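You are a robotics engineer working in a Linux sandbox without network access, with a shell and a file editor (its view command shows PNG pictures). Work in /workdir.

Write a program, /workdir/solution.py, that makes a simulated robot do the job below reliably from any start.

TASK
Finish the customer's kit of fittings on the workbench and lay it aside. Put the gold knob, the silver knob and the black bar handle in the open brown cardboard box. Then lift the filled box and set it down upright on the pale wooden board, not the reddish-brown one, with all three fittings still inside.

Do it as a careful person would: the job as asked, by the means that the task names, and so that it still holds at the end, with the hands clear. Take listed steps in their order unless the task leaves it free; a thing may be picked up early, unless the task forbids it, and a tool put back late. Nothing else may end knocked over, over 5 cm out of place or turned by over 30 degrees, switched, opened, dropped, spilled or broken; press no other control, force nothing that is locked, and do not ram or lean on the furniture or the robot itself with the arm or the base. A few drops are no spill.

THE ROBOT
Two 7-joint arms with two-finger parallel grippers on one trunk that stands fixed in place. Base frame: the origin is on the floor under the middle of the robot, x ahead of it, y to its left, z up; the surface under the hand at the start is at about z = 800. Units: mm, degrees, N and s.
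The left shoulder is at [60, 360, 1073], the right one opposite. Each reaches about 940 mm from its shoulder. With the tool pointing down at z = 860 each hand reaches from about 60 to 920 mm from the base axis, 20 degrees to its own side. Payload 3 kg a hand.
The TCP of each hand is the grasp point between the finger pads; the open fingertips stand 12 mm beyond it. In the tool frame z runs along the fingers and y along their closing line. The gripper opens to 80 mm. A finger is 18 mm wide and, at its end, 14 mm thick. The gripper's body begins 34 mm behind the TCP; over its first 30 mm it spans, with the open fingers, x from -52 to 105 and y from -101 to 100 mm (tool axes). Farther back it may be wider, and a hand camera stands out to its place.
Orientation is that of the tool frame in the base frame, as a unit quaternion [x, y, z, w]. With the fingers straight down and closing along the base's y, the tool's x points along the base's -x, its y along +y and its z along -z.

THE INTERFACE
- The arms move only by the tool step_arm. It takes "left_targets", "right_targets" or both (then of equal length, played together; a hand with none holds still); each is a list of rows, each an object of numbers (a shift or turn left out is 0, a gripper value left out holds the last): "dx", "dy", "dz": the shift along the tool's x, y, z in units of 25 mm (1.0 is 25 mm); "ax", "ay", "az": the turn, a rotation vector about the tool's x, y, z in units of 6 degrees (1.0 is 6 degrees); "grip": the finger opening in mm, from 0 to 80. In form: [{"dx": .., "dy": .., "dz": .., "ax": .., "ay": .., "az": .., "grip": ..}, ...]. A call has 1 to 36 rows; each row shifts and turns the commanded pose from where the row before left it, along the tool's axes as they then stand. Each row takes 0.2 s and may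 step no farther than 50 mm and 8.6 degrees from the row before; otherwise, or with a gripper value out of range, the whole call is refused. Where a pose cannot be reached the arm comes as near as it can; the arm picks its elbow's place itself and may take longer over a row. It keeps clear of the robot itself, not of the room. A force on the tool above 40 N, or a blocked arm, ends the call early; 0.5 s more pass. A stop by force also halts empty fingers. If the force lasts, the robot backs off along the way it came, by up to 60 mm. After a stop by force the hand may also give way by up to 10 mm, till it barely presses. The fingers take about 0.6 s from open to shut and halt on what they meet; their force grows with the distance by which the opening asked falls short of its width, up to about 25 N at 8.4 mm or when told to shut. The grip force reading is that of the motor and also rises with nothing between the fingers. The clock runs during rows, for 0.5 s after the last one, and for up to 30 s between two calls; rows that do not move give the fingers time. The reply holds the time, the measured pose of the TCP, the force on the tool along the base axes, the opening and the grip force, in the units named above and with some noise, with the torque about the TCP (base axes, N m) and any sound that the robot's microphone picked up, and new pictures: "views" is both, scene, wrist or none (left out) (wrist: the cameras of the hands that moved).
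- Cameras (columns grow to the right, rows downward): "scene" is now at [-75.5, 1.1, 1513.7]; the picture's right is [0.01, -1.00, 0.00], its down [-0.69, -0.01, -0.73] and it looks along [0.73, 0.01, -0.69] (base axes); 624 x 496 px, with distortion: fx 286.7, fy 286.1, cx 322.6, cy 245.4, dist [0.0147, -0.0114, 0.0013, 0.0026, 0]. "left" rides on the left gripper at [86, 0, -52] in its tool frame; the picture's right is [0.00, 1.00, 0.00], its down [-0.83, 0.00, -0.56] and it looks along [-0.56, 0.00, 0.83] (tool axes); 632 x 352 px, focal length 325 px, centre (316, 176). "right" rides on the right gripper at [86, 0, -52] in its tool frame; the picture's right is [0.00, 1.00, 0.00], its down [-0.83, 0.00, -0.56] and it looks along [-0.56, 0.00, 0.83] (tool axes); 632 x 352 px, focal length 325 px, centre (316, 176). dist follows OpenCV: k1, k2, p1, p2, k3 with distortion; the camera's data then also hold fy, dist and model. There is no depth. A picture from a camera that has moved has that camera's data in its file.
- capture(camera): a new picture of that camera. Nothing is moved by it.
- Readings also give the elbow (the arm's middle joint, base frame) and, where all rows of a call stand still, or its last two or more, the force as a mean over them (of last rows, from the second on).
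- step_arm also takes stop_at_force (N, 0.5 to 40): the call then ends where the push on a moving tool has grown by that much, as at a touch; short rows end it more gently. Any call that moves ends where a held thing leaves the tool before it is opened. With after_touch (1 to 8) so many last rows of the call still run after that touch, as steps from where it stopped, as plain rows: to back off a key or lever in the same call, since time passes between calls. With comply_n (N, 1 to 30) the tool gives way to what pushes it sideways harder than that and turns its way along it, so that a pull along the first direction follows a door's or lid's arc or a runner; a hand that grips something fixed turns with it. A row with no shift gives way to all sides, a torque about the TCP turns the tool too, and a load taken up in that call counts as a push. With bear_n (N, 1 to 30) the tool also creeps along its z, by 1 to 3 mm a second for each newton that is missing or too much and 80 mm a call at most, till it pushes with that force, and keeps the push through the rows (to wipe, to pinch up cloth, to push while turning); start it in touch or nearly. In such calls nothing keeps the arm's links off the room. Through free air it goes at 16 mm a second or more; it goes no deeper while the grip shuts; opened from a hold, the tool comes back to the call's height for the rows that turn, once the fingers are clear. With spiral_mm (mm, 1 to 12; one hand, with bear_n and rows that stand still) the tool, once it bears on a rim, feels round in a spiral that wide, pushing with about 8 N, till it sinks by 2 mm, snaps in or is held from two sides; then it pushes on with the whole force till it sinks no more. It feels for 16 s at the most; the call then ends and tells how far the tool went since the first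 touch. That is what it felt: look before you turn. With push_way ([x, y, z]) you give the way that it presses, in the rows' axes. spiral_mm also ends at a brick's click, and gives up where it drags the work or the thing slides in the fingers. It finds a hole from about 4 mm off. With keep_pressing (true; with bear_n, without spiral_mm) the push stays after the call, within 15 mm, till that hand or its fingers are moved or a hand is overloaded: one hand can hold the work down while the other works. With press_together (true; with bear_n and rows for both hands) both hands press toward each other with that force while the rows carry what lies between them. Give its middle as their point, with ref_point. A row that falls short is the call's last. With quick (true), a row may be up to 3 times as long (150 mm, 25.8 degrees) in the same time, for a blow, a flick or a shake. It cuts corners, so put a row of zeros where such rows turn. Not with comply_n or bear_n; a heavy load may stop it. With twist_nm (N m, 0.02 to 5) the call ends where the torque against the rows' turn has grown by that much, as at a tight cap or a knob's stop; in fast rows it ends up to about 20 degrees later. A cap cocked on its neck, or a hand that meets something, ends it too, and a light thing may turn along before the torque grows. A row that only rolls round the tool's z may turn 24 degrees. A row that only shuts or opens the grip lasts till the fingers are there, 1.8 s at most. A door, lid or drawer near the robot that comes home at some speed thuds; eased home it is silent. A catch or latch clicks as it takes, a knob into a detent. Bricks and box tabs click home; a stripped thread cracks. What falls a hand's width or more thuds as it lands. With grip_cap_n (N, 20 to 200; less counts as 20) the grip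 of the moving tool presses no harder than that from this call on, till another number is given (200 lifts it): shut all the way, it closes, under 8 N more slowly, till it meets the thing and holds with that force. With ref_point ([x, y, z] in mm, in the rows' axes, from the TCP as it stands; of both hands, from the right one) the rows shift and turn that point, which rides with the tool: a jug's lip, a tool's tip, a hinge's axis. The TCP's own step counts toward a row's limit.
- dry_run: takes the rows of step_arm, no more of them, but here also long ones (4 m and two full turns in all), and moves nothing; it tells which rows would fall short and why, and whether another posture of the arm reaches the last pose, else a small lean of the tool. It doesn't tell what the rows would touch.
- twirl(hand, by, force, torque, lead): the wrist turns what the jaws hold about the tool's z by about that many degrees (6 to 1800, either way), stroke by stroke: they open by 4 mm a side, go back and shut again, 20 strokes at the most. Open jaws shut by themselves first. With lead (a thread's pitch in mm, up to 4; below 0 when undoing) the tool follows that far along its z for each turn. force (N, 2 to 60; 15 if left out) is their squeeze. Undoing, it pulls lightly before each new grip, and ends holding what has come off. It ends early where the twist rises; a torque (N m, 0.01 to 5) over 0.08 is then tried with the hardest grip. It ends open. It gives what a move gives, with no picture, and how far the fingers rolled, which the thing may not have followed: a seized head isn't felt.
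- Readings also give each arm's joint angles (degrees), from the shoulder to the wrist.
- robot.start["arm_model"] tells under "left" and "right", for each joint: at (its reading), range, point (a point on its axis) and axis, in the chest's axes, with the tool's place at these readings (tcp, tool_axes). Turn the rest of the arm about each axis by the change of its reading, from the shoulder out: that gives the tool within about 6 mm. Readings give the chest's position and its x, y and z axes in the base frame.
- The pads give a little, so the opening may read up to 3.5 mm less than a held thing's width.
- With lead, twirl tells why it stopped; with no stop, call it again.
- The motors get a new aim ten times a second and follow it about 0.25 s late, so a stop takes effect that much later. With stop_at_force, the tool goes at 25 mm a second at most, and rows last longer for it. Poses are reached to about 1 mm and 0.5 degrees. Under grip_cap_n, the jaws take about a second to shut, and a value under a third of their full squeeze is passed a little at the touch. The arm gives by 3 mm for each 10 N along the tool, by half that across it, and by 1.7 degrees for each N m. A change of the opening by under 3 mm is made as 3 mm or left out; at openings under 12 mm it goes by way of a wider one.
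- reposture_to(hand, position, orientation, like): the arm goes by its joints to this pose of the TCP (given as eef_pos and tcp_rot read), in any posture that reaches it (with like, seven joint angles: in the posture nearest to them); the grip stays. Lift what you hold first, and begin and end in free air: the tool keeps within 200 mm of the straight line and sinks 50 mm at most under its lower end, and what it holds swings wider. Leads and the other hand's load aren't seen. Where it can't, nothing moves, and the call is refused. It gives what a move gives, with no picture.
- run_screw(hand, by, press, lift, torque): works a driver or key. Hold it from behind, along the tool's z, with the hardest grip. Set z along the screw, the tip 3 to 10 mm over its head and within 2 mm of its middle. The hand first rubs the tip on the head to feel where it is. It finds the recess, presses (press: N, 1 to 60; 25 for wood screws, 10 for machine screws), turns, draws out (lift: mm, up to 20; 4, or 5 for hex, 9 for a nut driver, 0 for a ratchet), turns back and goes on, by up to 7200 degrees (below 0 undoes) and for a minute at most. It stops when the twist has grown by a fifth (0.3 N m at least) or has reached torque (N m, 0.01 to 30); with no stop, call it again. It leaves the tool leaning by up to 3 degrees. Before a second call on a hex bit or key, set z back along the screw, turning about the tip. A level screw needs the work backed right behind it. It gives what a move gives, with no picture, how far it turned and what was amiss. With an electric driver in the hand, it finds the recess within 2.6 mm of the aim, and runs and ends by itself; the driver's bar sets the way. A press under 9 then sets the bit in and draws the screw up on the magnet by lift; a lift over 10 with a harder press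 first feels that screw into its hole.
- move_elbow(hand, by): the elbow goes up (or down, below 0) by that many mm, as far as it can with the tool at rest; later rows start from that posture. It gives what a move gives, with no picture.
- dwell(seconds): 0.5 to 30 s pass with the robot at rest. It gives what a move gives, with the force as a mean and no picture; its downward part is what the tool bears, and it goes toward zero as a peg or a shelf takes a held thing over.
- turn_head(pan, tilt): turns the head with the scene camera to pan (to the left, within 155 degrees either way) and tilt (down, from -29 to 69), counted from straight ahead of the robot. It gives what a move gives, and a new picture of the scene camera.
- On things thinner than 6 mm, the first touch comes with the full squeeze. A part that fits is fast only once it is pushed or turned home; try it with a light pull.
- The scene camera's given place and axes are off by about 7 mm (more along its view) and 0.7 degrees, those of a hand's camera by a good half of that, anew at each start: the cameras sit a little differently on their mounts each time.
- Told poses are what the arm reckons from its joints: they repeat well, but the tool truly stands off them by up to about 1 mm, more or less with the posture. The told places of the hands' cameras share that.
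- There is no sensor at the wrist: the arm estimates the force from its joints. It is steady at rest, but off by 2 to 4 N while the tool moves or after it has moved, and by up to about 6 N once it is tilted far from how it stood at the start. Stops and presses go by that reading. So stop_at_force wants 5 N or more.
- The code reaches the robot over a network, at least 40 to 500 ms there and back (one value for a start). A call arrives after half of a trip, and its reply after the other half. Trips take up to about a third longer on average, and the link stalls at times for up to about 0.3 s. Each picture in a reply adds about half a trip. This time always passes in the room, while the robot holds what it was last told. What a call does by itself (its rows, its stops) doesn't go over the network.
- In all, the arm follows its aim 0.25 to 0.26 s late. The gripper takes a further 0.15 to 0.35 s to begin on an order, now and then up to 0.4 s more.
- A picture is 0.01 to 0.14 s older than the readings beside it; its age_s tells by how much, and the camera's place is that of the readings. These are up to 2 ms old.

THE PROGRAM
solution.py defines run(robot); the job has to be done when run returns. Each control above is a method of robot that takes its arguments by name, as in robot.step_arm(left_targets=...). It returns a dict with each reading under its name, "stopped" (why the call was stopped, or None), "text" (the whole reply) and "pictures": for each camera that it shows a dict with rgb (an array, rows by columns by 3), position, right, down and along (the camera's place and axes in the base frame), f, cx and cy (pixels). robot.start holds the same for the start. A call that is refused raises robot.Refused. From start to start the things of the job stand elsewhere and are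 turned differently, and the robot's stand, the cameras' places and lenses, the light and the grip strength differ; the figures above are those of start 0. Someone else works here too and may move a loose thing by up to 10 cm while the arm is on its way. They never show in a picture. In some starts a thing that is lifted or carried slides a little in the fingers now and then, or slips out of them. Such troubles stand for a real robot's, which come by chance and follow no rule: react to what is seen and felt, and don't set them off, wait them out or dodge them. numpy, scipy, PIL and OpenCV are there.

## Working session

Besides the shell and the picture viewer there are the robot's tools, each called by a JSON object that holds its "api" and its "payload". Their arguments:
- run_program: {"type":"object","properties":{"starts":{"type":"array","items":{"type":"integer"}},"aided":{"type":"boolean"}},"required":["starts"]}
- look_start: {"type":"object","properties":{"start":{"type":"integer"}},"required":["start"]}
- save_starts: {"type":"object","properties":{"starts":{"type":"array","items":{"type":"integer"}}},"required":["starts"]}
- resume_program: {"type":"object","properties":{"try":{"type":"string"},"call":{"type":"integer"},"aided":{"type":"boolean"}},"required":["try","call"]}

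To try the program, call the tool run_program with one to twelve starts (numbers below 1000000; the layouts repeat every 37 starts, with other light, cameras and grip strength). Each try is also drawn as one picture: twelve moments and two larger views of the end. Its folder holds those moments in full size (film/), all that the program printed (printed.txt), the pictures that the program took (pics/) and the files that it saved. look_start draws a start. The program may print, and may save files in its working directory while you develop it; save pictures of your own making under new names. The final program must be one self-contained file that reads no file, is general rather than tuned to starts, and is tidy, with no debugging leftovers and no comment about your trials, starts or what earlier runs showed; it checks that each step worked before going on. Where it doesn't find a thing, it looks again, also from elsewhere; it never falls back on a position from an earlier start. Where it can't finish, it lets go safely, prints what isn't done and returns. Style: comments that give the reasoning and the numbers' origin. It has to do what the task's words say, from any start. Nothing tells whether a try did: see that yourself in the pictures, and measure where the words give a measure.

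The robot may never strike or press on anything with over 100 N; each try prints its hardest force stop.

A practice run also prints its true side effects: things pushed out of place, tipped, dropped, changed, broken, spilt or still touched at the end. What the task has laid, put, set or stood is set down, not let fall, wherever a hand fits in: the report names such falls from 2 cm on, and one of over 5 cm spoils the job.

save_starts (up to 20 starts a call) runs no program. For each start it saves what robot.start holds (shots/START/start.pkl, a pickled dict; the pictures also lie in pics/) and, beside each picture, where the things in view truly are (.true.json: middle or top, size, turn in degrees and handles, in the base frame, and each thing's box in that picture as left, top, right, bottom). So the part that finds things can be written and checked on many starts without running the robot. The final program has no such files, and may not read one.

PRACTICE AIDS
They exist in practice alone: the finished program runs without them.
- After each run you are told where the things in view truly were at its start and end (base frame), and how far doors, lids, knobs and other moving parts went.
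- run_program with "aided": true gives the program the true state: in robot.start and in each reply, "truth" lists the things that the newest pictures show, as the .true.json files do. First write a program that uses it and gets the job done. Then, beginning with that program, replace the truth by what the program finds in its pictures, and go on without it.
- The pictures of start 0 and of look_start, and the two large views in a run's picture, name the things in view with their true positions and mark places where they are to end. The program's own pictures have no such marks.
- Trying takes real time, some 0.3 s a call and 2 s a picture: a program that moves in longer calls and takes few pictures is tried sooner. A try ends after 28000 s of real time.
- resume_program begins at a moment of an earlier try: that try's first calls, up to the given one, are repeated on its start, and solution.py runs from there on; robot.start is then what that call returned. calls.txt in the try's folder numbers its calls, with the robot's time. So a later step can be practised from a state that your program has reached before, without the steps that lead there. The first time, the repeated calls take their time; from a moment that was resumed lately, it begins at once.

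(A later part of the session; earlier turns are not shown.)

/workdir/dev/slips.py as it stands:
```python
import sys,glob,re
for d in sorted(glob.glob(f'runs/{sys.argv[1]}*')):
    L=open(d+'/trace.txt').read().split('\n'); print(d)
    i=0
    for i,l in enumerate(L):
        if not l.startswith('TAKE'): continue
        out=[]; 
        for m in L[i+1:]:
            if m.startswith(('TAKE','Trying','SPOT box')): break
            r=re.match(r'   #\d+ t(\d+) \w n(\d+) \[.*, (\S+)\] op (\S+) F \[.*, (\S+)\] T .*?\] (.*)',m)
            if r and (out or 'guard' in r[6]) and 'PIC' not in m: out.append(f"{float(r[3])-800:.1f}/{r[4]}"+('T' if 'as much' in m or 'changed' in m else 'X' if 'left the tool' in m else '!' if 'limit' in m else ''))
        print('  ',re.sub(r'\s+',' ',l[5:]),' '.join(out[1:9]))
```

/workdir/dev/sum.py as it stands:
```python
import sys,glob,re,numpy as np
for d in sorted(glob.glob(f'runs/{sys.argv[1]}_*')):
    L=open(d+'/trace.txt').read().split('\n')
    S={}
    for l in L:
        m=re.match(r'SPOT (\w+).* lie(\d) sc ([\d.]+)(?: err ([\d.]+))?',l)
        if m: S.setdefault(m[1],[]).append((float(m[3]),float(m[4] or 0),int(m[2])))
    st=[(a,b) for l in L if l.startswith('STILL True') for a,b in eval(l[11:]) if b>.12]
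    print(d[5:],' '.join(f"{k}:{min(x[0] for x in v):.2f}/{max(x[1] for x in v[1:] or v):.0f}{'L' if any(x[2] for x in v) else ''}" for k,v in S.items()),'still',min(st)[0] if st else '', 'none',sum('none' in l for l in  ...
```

{"api": "run_program", "payload": {"starts": [14,1,2,4,6,8,12,15,17,18], "aided": true}}

```text
start 14: the program ran to its end; ended at 314 s after 131 calls; force stops 0; side effects: none; picture: runs/018_start14/film.png
truly, at the start (base frame, mm): cabinet knob middle [583.0, 189.0, 813.0], turned 127.0 degrees; open order box middle [660.0, 40.0, 840.0], turned -180.0 degrees; bar handle middle [658.0, 240.0, 806.0], turned 90.0 degrees; cabinet knob middle [512.0, -388.0, 813.0], turned 91.0 degrees; pale shelf blank middle [853.0, -355.0, 806.0], turned 37.0 degrees; small wax tin middle [790.0, 260.0, 812.0], turned 0.0 degrees; cotton rag middle [686.0, 415.0, 815.0], its own corners [[620.0, 339.0, 805.0], [595.0, 399.0, 801.0], [768.0, 438.0, 802.0], [772.0, 354.0, 801.0]], 30% lying open; steel parts tray middle [900.0, 70.0, 811.0], turned -180.0 degrees; try square middle [940.0, 296.0, 808.0], turned 100.0 degrees
truly, at the end (base frame, mm): cabinet knob middle [822.0, -358.0, 829.0], turned 35.0 degrees; open order box middle [853.0, -356.0, 852.0], turned -143.0 degrees; bar handle middle [879.0, -333.0, 822.0], turned 127.0 degrees; cabinet knob middle [870.0, -406.0, 829.0], turned -170.0 degrees; cotton rag middle [686.0, 415.0, 815.0], its own corners [[620.0, 339.0, 805.0], [595.0, 399.0, 801.0], [768.0, 438.0, 802.0], [772.0, 354.0, 801.0]], 30% lying open
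truly, parts that move: moisture meter button slides from 0 (shut) to 4 (open) mm: -0 at the start, -0 to -0 on the way, -0 at the end
Done: the filled box stands on the pale board.

start 1: the program ran to its end; ended at 361 s after 135 calls; force stops 0; side effects: none; picture: runs/018_start1/film.png
truly, at the start (base frame, mm): cabinet knob middle [721.0, 321.0, 813.0], turned 3.0 degrees; open order box middle [611.0, 41.0, 840.0], turned 178.0 degrees; bar handle middle [658.0, 240.0, 806.0], turned 90.0 degrees; cabinet knob middle [601.0, -171.0, 813.0], turned -65.0 degrees; pale shelf blank middle [893.0, -130.0, 806.0], turned 87.0 degrees; cotton rag middle [686.0, 415.0, 815.0], its own corners [[620.0, 339.0, 805.0], [595.0, 399.0, 801.0], [768.0, 438.0, 802.0], [772.0, 354.0, 801.0]], 30% lying open
truly, at the end (base frame, mm): cabinet knob middle [861.0, -149.0, 829.0], turned -90.0 degrees; open order box middle [892.0, -131.0, 852.0], turned 87.0 degrees; bar handle middle [890.0, -121.0, 822.0], turned 7.0 degrees; cabinet knob middle [922.0, -155.0, 829.0], turned -157.0 degrees; pale shelf blank middle [893.0, -130.0, 806.0], turned 87.0 degrees; cotton rag middle [686.0, 415.0, 815.0], its own corners [[620.0, 339.0, 805.0], [595.0, 399.0, 801.0], [768.0, 438.0, 802.0], [772.0, 354.0, 801.0]], 30% lying open
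Trying again: the fingers shut to 0.0 mm on the bar handle
Done: the filled box stands on the pale board.

start 2: the program ran to its end; ended at 345 s after 146 calls; force stops 0; side effects: none; picture: runs/018_start2/film.png
truly, at the start (base frame, mm): cabinet knob middle [556.0, 459.0, 813.0], turned 7.0 degrees; open order box middle [660.0, 40.0, 840.0], turned -180.0 degrees; bar handle middle [658.0, 240.0, 806.0], turned 90.0 degrees; cabinet knob middle [620.0, -370.0, 813.0], turned 58.0 degrees; pale shelf blank middle [800.0, -352.0, 806.0], turned -69.0 degrees; cotton rag middle [686.0, 415.0, 815.0], its own corners [[620.0, 339.0, 805.0], [595.0, 399.0, 801.0], [768.0, 438.0, 802.0], [772.0, 354.0, 801.0]], 30% lying open; small wax tin middle [790.0, 260.0, 812.0], turned 0.0 degrees
truly, at the end (base frame, mm): cabinet knob middle [764.0, -342.0, 829.0], turned -121.0 degrees; open order box middle [799.0, -352.0, 852.0], turned 111.0 degrees; bar handle middle [798.0, -386.0, 822.0], turned 0.0 degrees; cabinet knob middle [822.0, -321.0, 829.0], turned 55.0 degrees; cotton rag middle [686.0, 415.0, 815.0], its own corners [[620.0, 339.0, 805.0], [595.0, 399.0, 801.0], [768.0, 438.0, 802.0], [772.0, 354.0, 801.0]], 30% lying open
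truly, parts that move: moisture meter button slides from 0 (shut) to 4 (open) mm: -0 at the start, -0 to -0 on the way, -0 at the end
Trying again: the fingers shut to 26.8 mm on the gold knob
Done: the filled box stands on the pale board.

start 4: the program ran to its end; ended at 348 s after 142 calls; force stops 0; side effects: none; picture: runs/018_start4/film.png
truly, at the start (base frame, mm): cabinet knob middle [519.0, 456.0, 813.0], turned 104.0 degrees; open order box middle [551.0, 24.0, 840.0], turned 6.0 degrees; bar handle middle [608.0, 240.0, 806.0], turned 90.0 degrees; cabinet knob middle [512.0, -194.0, 813.0], turned -44.0 degrees; pale shelf blank middle [734.0, -198.0, 806.0], turned 0.0 degrees; cotton rag middle [636.0, 415.0, 815.0], its own corners [[570.0, 339.0, 805.0], [545.0, 399.0, 801.0], [718.0, 438.0, 802.0], [722.0, 354.0, 801.0]], 30% lying open; small wax tin middle [740.0, 260.0, 812.0], turned 0.0 degrees; steel parts tray middle [850.0, 70.0, 811.0], turned -180.0 degrees
truly, at the end (base frame, mm): cabinet knob middle [712.0, -228.0, 829.0], turned 104.0 degrees; open order box middle [734.0, -198.0, 852.0], turned 0.0 degrees; bar handle middle [771.0, -200.0, 822.0], turned 70.0 degrees; cabinet knob middle [714.0, -156.0, 829.0], turned -45.0 degrees; pale shelf blank middle [734.0, -198.0, 806.0], turned 0.0 degrees; cotton rag middle [636.0, 415.0, 815.0], its own corners [[570.0, 339.0, 805.0], [545.0, 399.0, 801.0], [718.0, 438.0, 802.0], [722.0, 354.0, 801.0]], 30% lying open
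Trying again: the fingers shut to 27.0 mm on the silver knob
Done: the filled box stands on the pale board.

start 6: the program ran to its end; ended at 411 s after 148 calls; force stops 0; side effects: none; picture: runs/018_start6/film.png
truly, at the start (base frame, mm): cabinet knob middle [464.0, 353.0, 813.0], turned -135.0 degrees; open order box middle [610.0, 90.0, 840.0], turned -180.0 degrees; bar handle middle [608.0, 290.0, 806.0], turned 90.0 degrees; cabinet knob middle [506.0, -243.0, 813.0], turned -90.0 degrees; pale shelf blank middle [798.0, -179.0, 806.0], turned 58.0 degrees; small wax tin middle [740.0, 310.0, 812.0], turned 0.0 degrees; cotton rag middle [636.0, 465.0, 815.0], its own corners [[570.0, 389.0, 805.0], [545.0, 449.0, 801.0], [718.0, 488.0, 802.0], [722.0, 404.0, 801.0]], 30% lying open
truly, at the end (base frame, mm): cabinet knob middle [814.0, -214.0, 829.0], turned -17.0 degrees; open order box middle [800.0, -182.0, 852.0], turned -122.0 degrees; bar handle middle [826.0, -153.0, 822.0], turned 128.0 degrees; cabinet knob middle [762.0, -182.0, 829.0], turned -90.0 degrees; pale shelf blank middle [798.0, -179.0, 806.0], turned 58.0 degrees; cotton rag middle [636.0, 465.0, 815.0], its own corners [[570.0, 389.0, 805.0], [545.0, 449.0, 801.0], [718.0, 488.0, 802.0], [722.0, 404.0, 801.0]], 30% lying open
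truly, parts that move: moisture meter button slides from 0 (shut) to 4 (open) mm: -0 at the start, -0 to -0 on the way, -0 at the end
Trying again: the right hand lost what it held
Done: the filled box stands on the pale board.

start 8: the program ran to its end; ended at 342 s after 142 calls; force stops 0; side effects: none; picture: runs/018_start8/film.png
truly, at the start (base frame, mm): cabinet knob middle [516.0, 285.0, 813.0], turned -28.0 degrees; open order box middle [637.0, 70.0, 840.0], turned 8.0 degrees; bar handle middle [661.0, 321.0, 806.0], turned 40.0 degrees; cabinet knob middle [561.0, -100.0, 813.0], turned -170.0 degrees; pale shelf blank middle [858.0, -219.0, 806.0], turned 166.0 degrees; cotton rag middle [686.0, 465.0, 815.0], its own corners [[620.0, 389.0, 805.0], [595.0, 449.0, 801.0], [768.0, 488.0, 802.0], [772.0, 404.0, 801.0]], 30% lying open; small wax tin middle [790.0, 310.0, 812.0], turned 0.0 degrees
truly, at the end (base frame, mm): cabinet knob middle [832.0, -245.0, 829.0], turned -103.0 degrees; open order box middle [860.0, -220.0, 852.0], turned -15.0 degrees; bar handle middle [898.0, -232.0, 822.0], turned 55.0 degrees; cabinet knob middle [847.0, -181.0, 829.0], turned 166.0 degrees; pale shelf blank middle [858.0, -219.0, 806.0], turned 166.0 degrees; cotton rag middle [686.0, 465.0, 815.0], its own corners [[620.0, 389.0, 805.0], [595.0, 449.0, 801.0], [768.0, 488.0, 802.0], [772.0, 404.0, 801.0]], 30% lying open
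truly, parts that move: moisture meter button slides from 0 (shut) to 4 (open) mm: -0 at the start, -0 to -0 on the way, -0 at the end
Trying again: the left hand lost what it held
Done: the filled box stands on the pale board.

start 12: the program ran to its end; ended at 374 s after 161 calls; force stops 0; side effects: none; picture: runs/018_start12/film.png
truly, at the start (base frame, mm): cabinet knob middle [493.0, 385.0, 813.0], turned -160.0 degrees; open order box middle [610.0, 40.0, 840.0], turned -180.0 degrees; bar handle middle [547.0, 218.0, 806.0], turned 18.0 degrees; cabinet knob middle [513.0, -138.0, 813.0], turned -76.0 degrees; pale shelf blank middle [675.0, -316.0, 806.0], turned 148.0 degrees; cotton rag middle [636.0, 415.0, 815.0], its own corners [[570.0, 339.0, 805.0], [545.0, 399.0, 801.0], [718.0, 438.0, 802.0], [722.0, 354.0, 801.0]], 30% lying open; small wax tin middle [740.0, 260.0, 812.0], turned 0.0 degrees; try square middle [890.0, 296.0, 808.0], turned 100.0 degrees; steel parts tray middle [850.0, 70.0, 811.0], turned -180.0 degrees; cross screwdriver middle [880.0, 490.0, 815.0], turned 178.0 degrees
truly, at the end (base frame, mm): cabinet knob middle [632.0, -347.0, 829.0], turned 173.0 degrees; open order box middle [675.0, -318.0, 852.0], turned 148.0 degrees; bar handle middle [633.0, -313.0, 822.0], turned -31.0 degrees; cabinet knob middle [684.0, -271.0, 829.0], turned -114.0 degrees; cotton rag middle [636.0, 415.0, 815.0], its own corners [[570.0, 339.0, 805.0], [545.0, 399.0, 801.0], [718.0, 438.0, 802.0], [722.0, 354.0, 801.0]], 30% lying open
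Trying again: the right hand lost what it held
Trying again: the right hand lost what it held
Done: the filled box stands on the pale board.

start 15: the program ran to its end; ended at 312 s after 124 calls; force stops 0; side effects: none; picture: runs/018_start15/film.png
truly, at the start (base frame, mm): cabinet knob middle [536.0, 260.0, 813.0], turned 168.0 degrees; open order box middle [660.0, 90.0, 840.0], turned -180.0 degrees; bar handle middle [658.0, 290.0, 806.0], turned 90.0 degrees; cabinet knob middle [732.0, -75.0, 813.0], turned -128.0 degrees; pale shelf blank middle [578.0, -279.0, 806.0], turned 162.0 degrees; cotton rag middle [686.0, 465.0, 815.0], its own corners [[620.0, 389.0, 805.0], [595.0, 449.0, 801.0], [768.0, 488.0, 802.0], [772.0, 404.0, 801.0]], 30% lying open; small wax tin middle [790.0, 310.0, 812.0], turned 0.0 degrees
truly, at the end (base frame, mm): cabinet knob middle [548.0, -300.0, 829.0], turned 146.0 degrees; open order box middle [575.0, -278.0, 852.0], turned 162.0 degrees; bar handle middle [609.0, -290.0, 822.0], turned 52.0 degrees; cabinet knob middle [566.0, -244.0, 829.0], turned -144.0 degrees; cotton rag middle [686.0, 465.0, 815.0], its own corners [[620.0, 389.0, 805.0], [595.0, 449.0, 801.0], [768.0, 488.0, 802.0], [772.0, 404.0, 801.0]], 30% lying open
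Done: the filled box stands on the pale board.

start 17: the program ran to its end; ended at 313 s after 128 calls; force stops 0; side effects: none; picture: runs/018_start17/film.png
truly, at the start (base frame, mm): cabinet knob middle [564.0, 343.0, 813.0], turned 39.0 degrees; open order box middle [710.0, 90.0, 840.0], turned -180.0 degrees; bar handle middle [744.0, 286.0, 806.0], turned 101.0 degrees; cabinet knob middle [606.0, -150.0, 813.0], turned 165.0 degrees; pale shelf blank middle [769.0, -206.0, 806.0], turned -83.0 degrees; cotton rag middle [736.0, 465.0, 815.0], its own corners [[670.0, 389.0, 805.0], [645.0, 449.0, 801.0], [818.0, 488.0, 802.0], [822.0, 404.0, 801.0]], 30% lying open; small wax tin middle [840.0, 310.0, 812.0], turned 0.0 degrees
truly, at the end (base frame, mm): cabinet knob middle [735.0, -188.0, 829.0], turned -120.0 degrees; open order box middle [768.0, -204.0, 852.0], turned 97.0 degrees; bar handle middle [761.0, -242.0, 822.0], turned -14.0 degrees; cabinet knob middle [790.0, -182.0, 829.0], turned 133.0 degrees; pale shelf blank middle [769.0, -206.0, 806.0], turned -83.0 degrees; cotton rag middle [736.0, 465.0, 815.0], its own corners [[670.0, 389.0, 805.0], [645.0, 449.0, 801.0], [818.0, 488.0, 802.0], [822.0, 404.0, 801.0]], 30% lying open
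Done: the filled box stands on the pale board.

start 18: the program ran to its end; ended at 367 s after 128 calls; force stops 0; side effects: none; picture: runs/018_start18/film.png
truly, at the start (base frame, mm): cabinet knob middle [583.0, 363.0, 813.0], turned -55.0 degrees; open order box middle [710.0, 90.0, 840.0], turned -180.0 degrees; bar handle middle [700.0, 343.0, 806.0], turned 0.0 degrees; cabinet knob middle [579.0, -197.0, 813.0], turned -95.0 degrees; pale shelf blank middle [737.0, -170.0, 806.0], turned 56.0 degrees; cotton rag middle [736.0, 465.0, 815.0], its own corners [[670.0, 389.0, 805.0], [645.0, 449.0, 801.0], [818.0, 488.0, 802.0], [822.0, 404.0, 801.0]], 30% lying open; small wax tin middle [840.0, 310.0, 812.0], turned 0.0 degrees
truly, at the end (base frame, mm): cabinet knob middle [751.0, -206.0, 829.0], turned -32.0 degrees; open order box middle [738.0, -172.0, 852.0], turned -124.0 degrees; bar handle middle [750.0, -166.0, 822.0], turned -54.0 degrees; cabinet knob middle [709.0, -175.0, 829.0], turned 17.0 degrees; cotton rag middle [736.0, 465.0, 815.0], its own corners [[670.0, 389.0, 805.0], [645.0, 449.0, 801.0], [818.0, 488.0, 802.0], [822.0, 404.0, 801.0]], 30% lying open
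Done: the filled box stands on the pale board.
```

```bash
cd /workdir; mkdir -p keep && cp -r src keep/src_018; python3 dev/sum.py 018; for s in 1 2 4; do echo == $s; grep -B9 -A12 "fingers shut" runs/018_start$s/trace.txt | sed -E 's/ F \[.*T \[[^]]*\]//' | cut -c1-130; done
```

```text
018_start1 box:0.45/6 board:0.62/2 gold:0.47/2 silver:0.44/1 bar:0.46/2 still 0.53 none 0 dry 0 | gol0 sir0 bal20 bal20 bor0
018_start12 box:0.49/3 board:0.76/3 gold:0.39/3 silver:0.43/3 bar:0.37/3 still 0.59 none 0 dry 0 | gol0 sir0 bal10 bor0 bor0 bor0
018_start14 box:0.49/2 board:0.63/1 gold:0.50/2 silver:0.45/2 bar:0.45/2 still 0.52 none 0 dry 3 | gol20 sir20 bal10 bor0
018_start15 box:0.49/3 board:0.78/2 gold:0.45/2 silver:0.41/2 bar:0.49/4 still 0.55 none 0 dry 0 | gol0 sir0 bal20 bor0
018_start17 box:0.49/3 board:0.63/3 gold:0.46/2 silver:0.43/3 bar:0.48/2 still 0.45 none 0 dry 0 | gol0 sil0 bal10 bor0
018_start18 box:0.50/2 board:0.66/2 gold:0.41/2 silver:0.41/1 bar:0.54/2 still 0.71 none 0 dry 0 | gol0 sil0 bal10 bol0
018_start2 box:0.46/1 board:0.63/1 gold:0.46/1 silver:0.39/1 bar:0.46/1 still 0.62 none 0 dry 0 | gol0 gol0 sir0 bal20 bor0
018_start4 box:0.47/2 board:0.70/2 gold:0.48/2 silver:0.39/2 bar:0.41/2 still 0.45 none 0 dry 0 | gol0 sir0 sil20 bal20 bor0
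018_start6 box:0.48/2 board:0.58/2 gold:0.39/3 silver:0.38/3 bar:0.48/2 still 0.47 none 0 dry 0 | gol0 sir0 sir0 bal20 bor0
018_start8 box:0.52/6 board:0.64/2 gold:0.46/3 silver:0.39/2 bar:0.51/3 still 0.55 none 0 dry 0 | gol0 sil20 sir-10 bal20 bor10
== 1
STILL True [[0.58, 0.44], [0.0, 0.0]]
TAKE bar handle left [-12.    0.   14.4   0.   20. ]
   #16 t182 l n15 [645.3, 252.5, 929.9] op 46.5    
   #16 t184 l n4 [645.3, 252.5, 929.9] op 25.5    
   #16 t185 l n1 [645.3, 252.5, 929.9] op 25.5    PIC
STILL True [[0.68, 0.14], [0.0, 0.0]]
SPOT bar handle [645.2 241.8 800.  270.3] lie0 sc 0.53 err 1.9 z [800.0, 812.0] tilt 0
   #17 t193 l n32 [645.7, 254.4, 827.5] op 25.2 guard stopped in row 32 (left hand): the force on the tool changed by as much as w
   #17 t195 l n4 [645.6, 254.4, 827.4] op 0.0    
Trying again: the fingers shut to 0.0 mm on the bar handle
   #17 t197 l n4 [645.1, 254.5, 827.3] op 24.9    
   #17 t199 l n7 [645.1, 255.1, 930.5] op 24.9    
   #17 t202 l n9 [611.8, 37.3, 1056.8] op 24.9    
   #17 t203 l n1 [611.9, 37.6, 1056.8] op 24.9    PIC
SPOT box [612.2  42.4 800.  178.4] lie0 sc 0.60 err 1.4 z [800.0, 880.0] tilt 0
   #18 t208 l n15 [662.6, 240.5, 956.3] op 24.9    
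   #18 t209 l n1 [662.6, 240.4, 956.2] op 24.9    PIC
SPOT bar handle [670.2 231.1 800.  270.3] lie0 sc 0.46 err 0.8 z [800.0, 812.0] tilt 0
STILL True [[0.53, 0.49], [0.0, 0.0]]
TAKE bar handle left [-12.    0.   14.4   0.   20. ]
   #19 t215 l n15 [670.1, 243.2, 930.2] op 24.9    
   #19 t216 l n4 [670.1, 243.2, 930.1] op 24.9    
== 2
TAKE gold knob left [  0.   0.  12. 270.   0.]
   #6 t46 l n6 [556.1, 460.0, 930.8] op 80.0    
   #6 t47 l n4 [556.0, 459.9, 930.8] op 46.0    
   #6 t48 l n1 [556.0, 459.9, 930.8] op 46.0    PIC
STILL True [[0.0, 0.0], [0.0, 0.0]]
SPOT gold knob [555.2 459.4 800.    0. ] lie0 sc 0.49 err 0.9 z [800.0, 826.0] tilt 0
   #7 t56 l n33 [555.2, 459.7, 818.0] op 46.0 guard   
   #7 t60 l n20 [555.9, 459.5, 812.6] op 46.0 guard stopped in row 18 (left hand): the force on the tool changed by as much as was
   #7 t62 l n4 [555.0, 459.5, 812.4] op 26.8    
Trying again: the fingers shut to 26.8 mm on the gold knob
   #7 t64 l n4 [555.0, 459.5, 812.4] op 45.8    
   #7 t66 l n7 [554.8, 459.3, 930.0] op 45.8    
   #7 t69 l n14 [659.0, 38.8, 1057.4] op 45.8    
   #7 t70 l n1 [658.9, 38.9, 1057.4] op 45.8    PIC
SPOT box [659.1  40.1 800.    0.8] lie0 sc 0.58 err 0.9 z [800.0, 880.0] tilt 0
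   #8 t74 l n13 [555.6, 441.6, 959.2] op 45.8    
   #8 t75 l n3 [555.5, 441.6, 956.9] op 45.8    
   #8 t76 l n1 [555.5, 441.6, 956.9] op 45.8    PIC
SPOT gold knob [520.6 405.  800.    0. ] lie0 sc 0.52 err 1.1 z [800.0, 826.0] tilt 0
   #9 t78 l n4 [520.3, 387.4, 956.3] op 45.8    
   #9 t79 l n1 [520.4, 387.3, 956.5] op 45.8    PIC
SPOT gold knob [520.7 405.7 800.    0. ] lie0 sc 0.59 err 0.4 z [800.0, 826.0] tilt 0
== 4
TAKE silver knob right [ 0.  0. 12. 90.  0.]
   #11 t110 r n16 [513.0, -195.9, 929.8] op 80.0    
   #11 t112 r n4 [512.7, -195.9, 929.7] op 46.0    
   #11 t113 r n1 [512.7, -195.9, 929.6] op 46.0    PIC
STILL True [[0.63, 0.34], [0.0, 0.0]]
SPOT silver knob [ 512.7 -194.3  800.     0. ] lie0 sc 0.43 err 0.8 z [800.0, 826.0] tilt 0
   #12 t121 r n32 [513.1, -195.2, 818.0] op 46.0 guard   
   #12 t124 r n20 [512.9, -193.7, 811.8] op 46.0 guard stopped in row 14 (right hand): the force on the tool changed by as much as
   #12 t126 r n4 [512.9, -193.4, 812.0] op 27.0    
Trying again: the fingers shut to 27.0 mm on the silver knob
   #12 t128 r n4 [512.9, -193.4, 812.0] op 46.0    
   #12 t130 r n7 [512.9, -193.7, 929.6] op 46.0    
   #12 t133 r n9 [551.5, 26.5, 1056.4] op 46.0    
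   #12 t134 r n1 [551.5, 26.3, 1056.5] op 46.0    PIC
SPOT box [552.2  22.3 800.    6.2] lie0 sc 0.57 err 2.0 z [800.0, 880.0] tilt 0
   #13 t137 r n8 [512.9, -176.9, 957.2] op 46.0    
   #13 t138 r n1 [513.0, -176.7, 957.2] op 46.0    PIC
SPOT silver knob [ 546.5 -126.   800.     0. ] lie0 sc 0.39 err 0.5 z [800.0, 826.0] tilt 0
   #14 t140 r n4 [546.5, -108.0, 955.7] op 46.0    
   #14 t141 r n1 [546.4, -108.2, 955.8] op 46.0    PIC
SPOT silver knob [ 547.5 -126.8  800.     0. ] lie0 sc 0.48 err 1.7 z [800.0, 826.0] tilt 0
STILL True [[0.49, 0.54], [0.69, 0.12]]
```

```bash
cd /workdir && for s in 6 8 12; do python3 dev/slips.py 018_start$s | cut -c1-180; done
```

```text
runs/018_start6
   gold knob left [ 0. 0. 12. 210. 0.] 12.0/46.0T 12.0/30.4 24.2/30.4 24.1/30.4 130.6/30.4 130.5/30.4 28.7/30.4 16.1/30.4T
   silver knob right [ 0. 0. 12. 30. 0.] 12.4/46.0T 13.5/29.2 23.8/29.4 23.8/29.2 74.2/18.2X
   silver knob right [ 0. 0. 12. 165. 0.] 12.3/46.5T 12.2/30.4 23.9/30.4 23.9/30.4 129.8/30.4 31.0/30.4 16.2/30.4T 16.2/46.2
   bar handle left [ 3. 0. 14.4 0. 20. ] 14.6/25.3T 14.6/9.4 26.1/9.4 130.0/9.4 31.2/9.4 18.5/9.4T 18.5/24.6 129.7/24.6
   box right [-2.3 97.8 51. 0. 0. ] 51.7/40.2 51.8/3.9 62.9/3.9 109.9/3.9 109.1/3.9 102.4/3.9 84.9/3.9 66.0/3.9
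runs/018_start8
   gold knob left [ 0. 0. 12. 330. 0.] 12.0/46.0T 12.0/29.2 24.0/29.2 24.0/29.2 129.5/29.2 30.8/29.2 16.3/29.2T 16.4/46.2
   silver knob left [ -1.1 4.2 14.4 285. 20. ] 14.5/46.2T 15.4/29.0 26.6/27.2X
   silver knob right [ 0. 6.8 13.4 90. -10. ] 13.5/46.0T 13.4/30.5 25.7/30.5 25.7/30.5 130.1/28.5 33.7/28.5 21.4/28.2T 21.4/46.2
   bar handle left [ 3. 0. 14.4 0. 20. ] 14.4/24.8T 14.4/9.5 26.3/9.5 130.4/9.5 32.4/9.5 18.2/9.5T 18.4/24.5 130.5/24.5
   box right [ -3. -97.8 55.3 180. 10. ] 55.3/40.2 55.2/4.0 66.8/4.0 112.8/4.0 114.1/4.0 107.6/4.0 88.7/4.0 70.1/4.0
runs/018_start12
   gold knob left [ 0. 0. 12. 270. 0.] 12.5/46.1T 12.4/29.3 24.7/29.3 24.7/29.3 128.8/28.4 30.2/28.4 20.4/28.4T 20.4/45.5
   silver knob right [ 0. 0. 12. 90. 0.] 12.3/46.1T 12.3/30.4 23.8/30.2 24.2/30.2 130.2/30.2 31.6/30.2 16.3/30.2T 16.4/46.4
   bar handle left [-64. 21.3 13.4 90. 10. ] 13.7/23.5T 13.7/9.6 26.0/9.6 130.4/9.6 32.4/9.6 17.6/9.6T 17.6/23.5 129.8/23.5
   box right [-12.7 97.8 51. 180. 0. ] 51.0/40.3 50.9/4.1 62.0/4.1 109.9/0.0X
   box right [-12.7 -97.8 51. 180. 0. ] 50.4/40.0 50.6/4.1 62.6/4.1 108.4/4.1 109.3/0.0X
   box right [-12.7 -97.8 51. 0. 0. ] 50.2/40.0 50.7/4.1 62.8/4.1 108.4/4.1 108.5/4.1 102.9/4.1 84.7/4.1 66.6/4.1
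```

{"api": "run_program", "payload": {"starts": [20,23,24,25,27,28,29,30,31,32,33,34], "aided": true}}

```text
start 20: the program ran to its end; ended at 308 s after 129 calls; force stops 0; side effects: none; picture: runs/019_start20/film.png
truly, at the start (base frame, mm): cabinet knob middle [543.0, 255.0, 813.0], turned -161.0 degrees; open order box middle [660.0, 90.0, 840.0], turned -180.0 degrees; bar handle middle [549.0, 405.0, 806.0], turned 89.0 degrees; cabinet knob middle [516.0, -62.0, 813.0], turned -80.0 degrees; pale shelf blank middle [600.0, -278.0, 806.0], turned -32.0 degrees; cotton rag middle [686.0, 465.0, 815.0], its own corners [[620.0, 389.0, 805.0], [595.0, 449.0, 801.0], [768.0, 488.0, 802.0], [772.0, 404.0, 801.0]], 30% lying open; small wax tin middle [790.0, 310.0, 812.0], turned 0.0 degrees; try square middle [940.0, 347.0, 808.0], turned 100.0 degrees; steel parts tray middle [900.0, 120.0, 811.0], turned -180.0 degrees
truly, at the end (base frame, mm): cabinet knob middle [566.0, -291.0, 829.0], turned 166.0 degrees; open order box middle [598.0, -276.0, 852.0], turned 148.0 degrees; bar handle middle [627.0, -297.0, 822.0], turned 38.0 degrees; cabinet knob middle [597.0, -239.0, 829.0], turned -51.0 degrees; cotton rag middle [686.0, 465.0, 815.0], its own corners [[620.0, 389.0, 805.0], [595.0, 449.0, 801.0], [768.0, 488.0, 802.0], [772.0, 404.0, 801.0]], 30% lying open
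Done: the filled box stands on the pale board.

start 23: the program ran to its end; ended at 304 s after 125 calls; force stops 0; side effects: none; picture: runs/019_start23/film.png
truly, at the start (base frame, mm): cabinet knob middle [581.0, 187.0, 813.0], turned 136.0 degrees; open order box middle [626.0, 7.0, 840.0], turned -172.0 degrees; bar handle middle [678.0, 227.0, 806.0], turned -84.0 degrees; cabinet knob middle [566.0, -228.0, 813.0], turned -50.0 degrees; pale shelf blank middle [746.0, -279.0, 806.0], turned -94.0 degrees; cotton rag middle [686.0, 415.0, 815.0], its own corners [[620.0, 339.0, 805.0], [595.0, 399.0, 801.0], [768.0, 438.0, 802.0], [772.0, 354.0, 801.0]], 30% lying open; small wax tin middle [790.0, 260.0, 812.0], turned 0.0 degrees
truly, at the end (base frame, mm): cabinet knob middle [781.0, -304.0, 829.0], turned -150.0 degrees; open order box middle [752.0, -281.0, 852.0], turned -94.0 degrees; bar handle middle [760.0, -270.0, 822.0], turned -24.0 degrees; cabinet knob middle [721.0, -298.0, 829.0], turned 21.0 degrees; pale shelf blank middle [746.0, -279.0, 806.0], turned -94.0 degrees; cotton rag middle [686.0, 415.0, 815.0], its own corners [[620.0, 339.0, 805.0], [595.0, 399.0, 801.0], [768.0, 438.0, 802.0], [772.0, 354.0, 801.0]], 30% lying open
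Done: the filled box stands on the pale board.

start 24: the program ran to its end; ended at 349 s after 144 calls; force stops 0; side effects: none; picture: runs/019_start24/film.png
truly, at the start (base frame, mm): cabinet knob middle [707.0, 296.0, 813.0], turned -52.0 degrees; open order box middle [629.0, 52.0, 840.0], turned -157.0 degrees; bar handle middle [518.0, 396.0, 806.0], turned -108.0 degrees; cabinet knob middle [524.0, -324.0, 813.0], turned -174.0 degrees; pale shelf blank middle [755.0, -200.0, 806.0], turned 9.0 degrees; cotton rag middle [686.0, 415.0, 815.0], its own corners [[620.0, 339.0, 805.0], [595.0, 399.0, 801.0], [768.0, 438.0, 802.0], [772.0, 354.0, 801.0]], 30% lying open; small wax tin middle [790.0, 260.0, 812.0], turned 0.0 degrees
truly, at the end (base frame, mm): cabinet knob middle [722.0, -185.0, 829.0], turned -164.0 degrees; open order box middle [756.0, -201.0, 852.0], turned -170.0 degrees; bar handle middle [763.0, -195.0, 822.0], turned -90.0 degrees; cabinet knob middle [739.0, -229.0, 829.0], turned 119.0 degrees; pale shelf blank middle [755.0, -200.0, 806.0], turned 9.0 degrees; cotton rag middle [686.0, 415.0, 815.0], its own corners [[620.0, 339.0, 805.0], [595.0, 399.0, 801.0], [768.0, 438.0, 802.0], [772.0, 354.0, 801.0]], 30% lying open
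Trying again: the left hand lost what it held
Done: the filled box stands on the pale board.

start 25: the program ran to its end; ended at 303 s after 125 calls; force stops 0; side effects: none; picture: runs/019_start25/film.png
truly, at the start (base frame, mm): cabinet knob middle [586.0, 334.0, 813.0], turned 44.0 degrees; open order box middle [710.0, 90.0, 840.0], turned -180.0 degrees; bar handle middle [646.0, 278.0, 806.0], turned 178.0 degrees; cabinet knob middle [611.0, -202.0, 813.0], turned -58.0 degrees; pale shelf blank middle [801.0, -276.0, 806.0], turned -117.0 degrees; cotton rag middle [736.0, 465.0, 815.0], its own corners [[670.0, 389.0, 805.0], [645.0, 449.0, 801.0], [818.0, 488.0, 802.0], [822.0, 404.0, 801.0]], 30% lying open; small wax tin middle [840.0, 310.0, 812.0], turned 0.0 degrees
truly, at the end (base frame, mm): cabinet knob middle [785.0, -244.0, 829.0], turned -63.0 degrees; open order box middle [801.0, -276.0, 852.0], turned 63.0 degrees; bar handle middle [774.0, -218.0, 822.0], turned 63.0 degrees; cabinet knob middle [839.0, -273.0, 829.0], turned -171.0 degrees; cotton rag middle [736.0, 465.0, 815.0], its own corners [[670.0, 389.0, 805.0], [645.0, 449.0, 801.0], [818.0, 488.0, 802.0], [822.0, 404.0, 801.0]], 30% lying open
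Done: the filled box stands on the pale board.

start 27: the program ran to its end; ended at 298 s after 126 calls; force stops 0; side effects: none; picture: runs/019_start27/film.png
truly, at the start (base frame, mm): cabinet knob middle [546.0, 245.0, 813.0], turned -64.0 degrees; open order box middle [612.0, 54.0, 840.0], turned -172.0 degrees; bar handle middle [587.0, 336.0, 806.0], turned 169.0 degrees; cabinet knob middle [540.0, -170.0, 813.0], turned -126.0 degrees; pale shelf blank middle [657.0, -344.0, 806.0], turned 134.0 degrees; cotton rag middle [686.0, 465.0, 815.0], its own corners [[620.0, 389.0, 805.0], [595.0, 449.0, 801.0], [768.0, 488.0, 802.0], [772.0, 404.0, 801.0]], 30% lying open; small wax tin middle [790.0, 310.0, 812.0], turned 0.0 degrees
truly, at the end (base frame, mm): cabinet knob middle [623.0, -349.0, 829.0], turned -126.0 degrees; open order box middle [657.0, -342.0, 852.0], turned 134.0 degrees; bar handle middle [721.0, -403.0, 822.0], turned 24.0 degrees; cabinet knob middle [668.0, -309.0, 829.0], turned 173.0 degrees; cotton rag middle [686.0, 465.0, 815.0], its own corners [[620.0, 389.0, 805.0], [595.0, 449.0, 801.0], [768.0, 488.0, 802.0], [772.0, 404.0, 801.0]], 30% lying open
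Done: the filled box stands on the pale board.

start 28: the program ran to its end; ended at 301 s after 124 calls; force stops 0; side effects: none; picture: runs/019_start28/film.png
truly, at the start (base frame, mm): cabinet knob middle [746.0, 221.0, 813.0], turned -58.0 degrees; open order box middle [702.0, -27.0, 840.0], turned 109.0 degrees; bar handle middle [663.0, 241.0, 806.0], turned 91.0 degrees; cabinet knob middle [564.0, -250.0, 813.0], turned 37.0 degrees; pale shelf blank middle [740.0, -393.0, 806.0], turned -39.0 degrees; cotton rag middle [736.0, 415.0, 815.0], its own corners [[670.0, 339.0, 805.0], [645.0, 399.0, 801.0], [818.0, 438.0, 802.0], [822.0, 354.0, 801.0]], 30% lying open; small wax tin middle [840.0, 260.0, 812.0], turned 0.0 degrees
truly, at the end (base frame, mm): cabinet knob middle [732.0, -429.0, 829.0], turned -55.0 degrees; open order box middle [737.0, -393.0, 852.0], turned 141.0 degrees; bar handle middle [727.0, -389.0, 822.0], turned 72.0 degrees; cabinet knob middle [770.0, -381.0, 829.0], turned 73.0 degrees; pale shelf blank middle [740.0, -393.0, 806.0], turned -39.0 degrees; cotton rag middle [736.0, 415.0, 815.0], its own corners [[670.0, 339.0, 805.0], [645.0, 399.0, 801.0], [818.0, 438.0, 802.0], [822.0, 354.0, 801.0]], 30% lying open
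Done: the filled box stands on the pale board.

start 29: the program ran to its end; ended at 340 s after 143 calls; force stops 0; side effects: none; picture: runs/019_start29/film.png
truly, at the start (base frame, mm): cabinet knob middle [515.0, 423.0, 813.0], turned 156.0 degrees; open order box middle [660.0, 40.0, 840.0], turned -180.0 degrees; bar handle middle [645.0, 260.0, 806.0], turned -126.0 degrees; cabinet knob middle [566.0, -212.0, 813.0], turned -107.0 degrees; pale shelf blank middle [633.0, -335.0, 806.0], turned 13.0 degrees; cotton rag middle [686.0, 415.0, 815.0], its own corners [[620.0, 339.0, 805.0], [595.0, 399.0, 801.0], [768.0, 438.0, 802.0], [772.0, 354.0, 801.0]], 30% lying open; small wax tin middle [790.0, 260.0, 812.0], turned 0.0 degrees
truly, at the end (base frame, mm): cabinet knob middle [621.0, -370.0, 829.0], turned -132.0 degrees; open order box middle [634.0, -335.0, 852.0], turned -167.0 degrees; bar handle middle [667.0, -336.0, 822.0], turned 83.0 degrees; cabinet knob middle [608.0, -311.0, 829.0], turned -94.0 degrees; cotton rag middle [686.0, 415.0, 815.0], its own corners [[620.0, 339.0, 805.0], [595.0, 399.0, 801.0], [768.0, 438.0, 802.0], [772.0, 354.0, 801.0]], 30% lying open
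Trying again: the fingers shut to 27.0 mm on the gold knob
Done: the filled box stands on the pale board.

start 30: the program ran to its end; ended at 404 s after 194 calls; force stops 0; side effects: knob tipped; knob was dropped, not set down; cabinet knob was let fall 8 cm into its place; picture: runs/019_start30/film.png
truly, at the start (base frame, mm): cabinet knob middle [510.0, 302.0, 813.0], turned 49.0 degrees; open order box middle [610.0, -10.0, 840.0], turned -180.0 degrees; bar handle middle [493.0, 185.0, 806.0], turned -62.0 degrees; cabinet knob middle [497.0, -422.0, 813.0], turned -124.0 degrees; pale shelf blank middle [674.0, -331.0, 806.0], turned 138.0 degrees; small wax tin middle [740.0, 210.0, 812.0], turned 0.0 degrees; cotton rag middle [636.0, 365.0, 815.0], its own corners [[570.0, 289.0, 805.0], [545.0, 349.0, 801.0], [718.0, 388.0, 802.0], [722.0, 304.0, 801.0]], 30% lying open; try square middle [890.0, 247.0, 808.0], turned 100.0 degrees; steel parts tray middle [850.0, 20.0, 811.0], turned -180.0 degrees
truly, at the end (base frame, mm): cabinet knob middle [492.0, 299.0, 812.0], turned 73.0 degrees; open order box middle [610.0, -10.0, 840.0], turned -180.0 degrees; bar handle middle [613.0, -14.0, 810.0], turned -90.0 degrees; cabinet knob middle [592.0, 20.0, 817.0], turned -125.0 degrees; pale shelf blank middle [674.0, -331.0, 806.0], turned 138.0 degrees; cotton rag middle [636.0, 365.0, 815.0], its own corners [[570.0, 289.0, 805.0], [545.0, 349.0, 801.0], [718.0, 388.0, 802.0], [722.0, 304.0, 801.0]], 30% lying open
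Trying again: the left hand lost what it held
Trying again: no grasp gets the gold knob into the box
Trying again: no grasp gets the gold knob into the box
Trying again: no grasp gets the gold knob into the box
Trying again: no grasp gets the gold knob into the box
Trying again: no grasp gets the gold knob into the box
Trying again: no grasp gets the gold knob into the box
Trying again: no grasp gets the gold knob into the box
Trying again: no grasp gets the gold knob into the box
Trying again: no grasp gets the gold knob into the box
Not done: the gold knob isn't in the box; the box isn't laid aside

start 31: the program ran to its end; ended at 312 s after 140 calls; force stops 0; side effects: knob tipped; knob was dropped, not set down; cabinet knob was let fall 11 cm into its place; picture: runs/019_start31/film.png
truly, at the start (base frame, mm): cabinet knob middle [515.0, 355.0, 813.0], turned -94.0 degrees; open order box middle [635.0, 8.0, 840.0], turned 171.0 degrees; bar handle middle [633.0, 228.0, 806.0], turned -11.0 degrees; cabinet knob middle [520.0, -178.0, 813.0], turned 61.0 degrees; pale shelf blank middle [828.0, -349.0, 806.0], turned 149.0 degrees; cotton rag middle [686.0, 415.0, 815.0], its own corners [[620.0, 339.0, 805.0], [595.0, 399.0, 801.0], [768.0, 438.0, 802.0], [772.0, 354.0, 801.0]], 30% lying open; small wax tin middle [790.0, 260.0, 812.0], turned 0.0 degrees
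truly, at the end (base frame, mm): cabinet knob middle [652.0, -25.0, 817.0], turned -86.0 degrees; open order box middle [635.0, 8.0, 840.0], turned 171.0 degrees; bar handle middle [596.0, 11.0, 810.0], turned -79.0 degrees; cabinet knob middle [701.0, 16.0, 816.0], turned 55.0 degrees; pale shelf blank middle [828.0, -349.0, 806.0], turned 149.0 degrees; cotton rag middle [686.0, 415.0, 815.0], its own corners [[620.0, 339.0, 805.0], [595.0, 399.0, 801.0], [768.0, 438.0, 802.0], [772.0, 354.0, 801.0]], 30% lying open
truly, parts that move: moisture meter button slides from 0 (shut) to 4 (open) mm: -0 at the start, -0 to -0 on the way, -0 at the end
Trying again: the fingers shut to 27.1 mm on the gold knob
Trying again: the right hand lost what it held
Giving up: the silver knob is nowhere to be seen
Not done: the silver knob isn't in the box; the box isn't laid aside

start 32: the program ran to its end; ended at 587 s after 217 calls; force stops 0; side effects: none; picture: runs/019_start32/film.png
truly, at the start (base frame, mm): cabinet knob middle [612.0, 356.0, 813.0], turned -161.0 degrees; open order box middle [710.0, 40.0, 840.0], turned -180.0 degrees; bar handle middle [707.0, 230.0, 806.0], turned 121.0 degrees; cabinet knob middle [646.0, -356.0, 813.0], turned -120.0 degrees; pale shelf blank middle [871.0, -339.0, 806.0], turned 60.0 degrees; cotton rag middle [736.0, 415.0, 815.0], its own corners [[670.0, 339.0, 805.0], [645.0, 399.0, 801.0], [818.0, 438.0, 802.0], [822.0, 354.0, 801.0]], 30% lying open; small wax tin middle [840.0, 260.0, 812.0], turned 0.0 degrees
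truly, at the end (base frame, mm): cabinet knob middle [892.0, -370.0, 829.0], turned -173.0 degrees; open order box middle [874.0, -338.0, 852.0], turned -120.0 degrees; bar handle middle [873.0, -326.0, 822.0], turned -10.0 degrees; cabinet knob middle [838.0, -339.0, 829.0], turned -135.0 degrees; pale shelf blank middle [871.0, -339.0, 806.0], turned 60.0 degrees; cotton rag middle [736.0, 415.0, 815.0], its own corners [[670.0, 339.0, 805.0], [645.0, 399.0, 801.0], [818.0, 438.0, 802.0], [822.0, 354.0, 801.0]], 30% lying open
truly, parts that move: moisture meter button slides from 0 (shut) to 4 (open) mm: -0 at the start, -0 to -0 on the way, -0 at the end
Trying again: the left hand lost what it held
Trying again: the right hand lost what it held
Shifting the box, to get the bar handle into it.
Done: the filled box stands on the pale board.

start 33: the program ran to its end; ended at 327 s after 142 calls; force stops 0; side effects: knob was dropped, not set down; cabinet knob was let fall 9 cm into its place; picture: runs/019_start33/film.png
truly, at the start (base frame, mm): cabinet knob middle [604.0, 393.0, 813.0], turned 148.0 degrees; open order box middle [710.0, 40.0, 840.0], turned -180.0 degrees; bar handle middle [657.0, 274.0, 806.0], turned 168.0 degrees; cabinet knob middle [720.0, -241.0, 813.0], turned 91.0 degrees; pale shelf blank middle [678.0, -345.0, 806.0], turned 179.0 degrees; cotton rag middle [736.0, 415.0, 815.0], its own corners [[670.0, 339.0, 805.0], [645.0, 399.0, 801.0], [818.0, 438.0, 802.0], [822.0, 354.0, 801.0]], 30% lying open; small wax tin middle [840.0, 260.0, 812.0], turned 0.0 degrees
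truly, at the end (base frame, mm): cabinet knob middle [660.0, -378.0, 829.0], turned -106.0 degrees; open order box middle [677.0, -346.0, 852.0], turned 179.0 degrees; bar handle middle [712.0, -357.0, 822.0], turned 69.0 degrees; cabinet knob middle [664.0, -309.0, 829.0], turned 91.0 degrees; cotton rag middle [736.0, 415.0, 815.0], its own corners [[670.0, 339.0, 805.0], [645.0, 399.0, 801.0], [818.0, 438.0, 802.0], [822.0, 354.0, 801.0]], 30% lying open
Trying again: the left hand lost what it held
Trying again: the right hand lost what it held
Done: the filled box stands on the pale board.

start 34: the program ran to its end; ended at 345 s after 147 calls; force stops 0; side effects: none; picture: runs/019_start34/film.png
truly, at the start (base frame, mm): cabinet knob middle [603.0, 215.0, 813.0], turned -177.0 degrees; open order box middle [657.0, -45.0, 840.0], turned 180.0 degrees; bar handle middle [557.0, 142.0, 806.0], turned 170.0 degrees; cabinet knob middle [580.0, -349.0, 813.0], turned -26.0 degrees; pale shelf blank middle [838.0, -340.0, 806.0], turned -54.0 degrees; cotton rag middle [686.0, 365.0, 815.0], its own corners [[620.0, 289.0, 805.0], [595.0, 349.0, 801.0], [768.0, 388.0, 802.0], [772.0, 304.0, 801.0]], 30% lying open; small wax tin middle [790.0, 210.0, 812.0], turned 0.0 degrees; try square middle [940.0, 247.0, 808.0], turned 100.0 degrees
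truly, at the end (base frame, mm): cabinet knob middle [805.0, -338.0, 829.0], turned 130.0 degrees; open order box middle [842.0, -337.0, 852.0], turned 126.0 degrees; bar handle middle [780.0, -334.0, 822.0], turned 126.0 degrees; cabinet knob middle [856.0, -304.0, 829.0], turned -13.0 degrees; pale shelf blank middle [838.0, -340.0, 806.0], turned -54.0 degrees; cotton rag middle [686.0, 365.0, 815.0], its own corners [[620.0, 289.0, 805.0], [595.0, 349.0, 801.0], [768.0, 388.0, 802.0], [772.0, 304.0, 801.0]], 30% lying open
truly, parts that move: moisture meter button slides from 0 (shut) to 4 (open) mm: -0 at the start, -0 to -0 on the way, -0 at the end
Trying again: the right hand lost what it held
Done: the filled box stands on the pale board.
```

```bash
cd /workdir; python3 dev/sum.py 019
```

```text
019_start20 box:0.48/2 board:0.74/0 gold:0.46/2 silver:0.42/2 bar:0.46/3 still 0.55 none 0 dry 0 | gol0 sir0 bal20 bor0
019_start23 box:0.52/2 board:0.65/5 gold:0.47/1 silver:0.41/2 bar:0.44/2 still 0.52 none 0 dry 0 | gol0 sir0 bal10 bor0
019_start24 box:0.48/2 board:0.66/2 gold:0.43/1 silver:0.41/2 bar:0.42/2 still 0.47 none 0 dry 0 | gol0 gol20 sir0 bal20 bor0
019_start25 box:0.51/2 board:0.66/0 gold:0.41/1 silver:0.42/2 bar:0.50/3 still 0.53 none 0 dry 0 | gol0 sir0 bal-10 bor0
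019_start27 box:0.50/2 board:0.76/1 gold:0.40/2 silver:0.41/1 bar:0.51/2 still 0.5 none 0 dry 0 | gol0 sir0 bal10 bor0
019_start28 box:0.47/2 board:0.68/2 gold:0.48/3 silver:0.44/2 bar:0.39/2 still 0.51 none 0 dry 0 | gol0 sir0 bal20 bor0
019_start29 box:0.51/2 board:0.79/0 gold:0.41/3 silver:0.41/2 bar:0.35/2 still 0.55 none 0 dry 0 | gol0 gol0 sir0 bal20 bor0
019_start30 box:0.50/2 board:0.78/2 gold:0.46/8L silver:0.43/1 bar:0.51/2 still 0.58 none 0 dry 0 | gol0 sir0 bal10
019_start31 box:0.49/2 board:0.72/8 gold:0.50/1 silver:0.44/1 bar:0.54/1 still 0.57 none 10 dry 0 | gol0 gol0 sir0 bal20
019_start32 box:0.48/3 board:0.63/2 gold:0.35/2 silver:0.46/1 bar:0.32/876 still 0.53 none 5 dry 0 | gol0 gol0 sir0 sir0 bol0 bal10 bor0
019_start33 box:0.49/3 board:0.74/2 gold:0.49/2 silver:0.44/1 bar:0.46/3 still 0.51 none 0 dry 0 | gol0 sir0 bal10 bor0 bor0
019_start34 box:0.47/2 board:0.65/5 gold:0.47/2 silver:0.41/2 bar:0.46/2 still 0.59 none 0 dry 0 | gol0 sir0 sir0 bal-10 bor0
```

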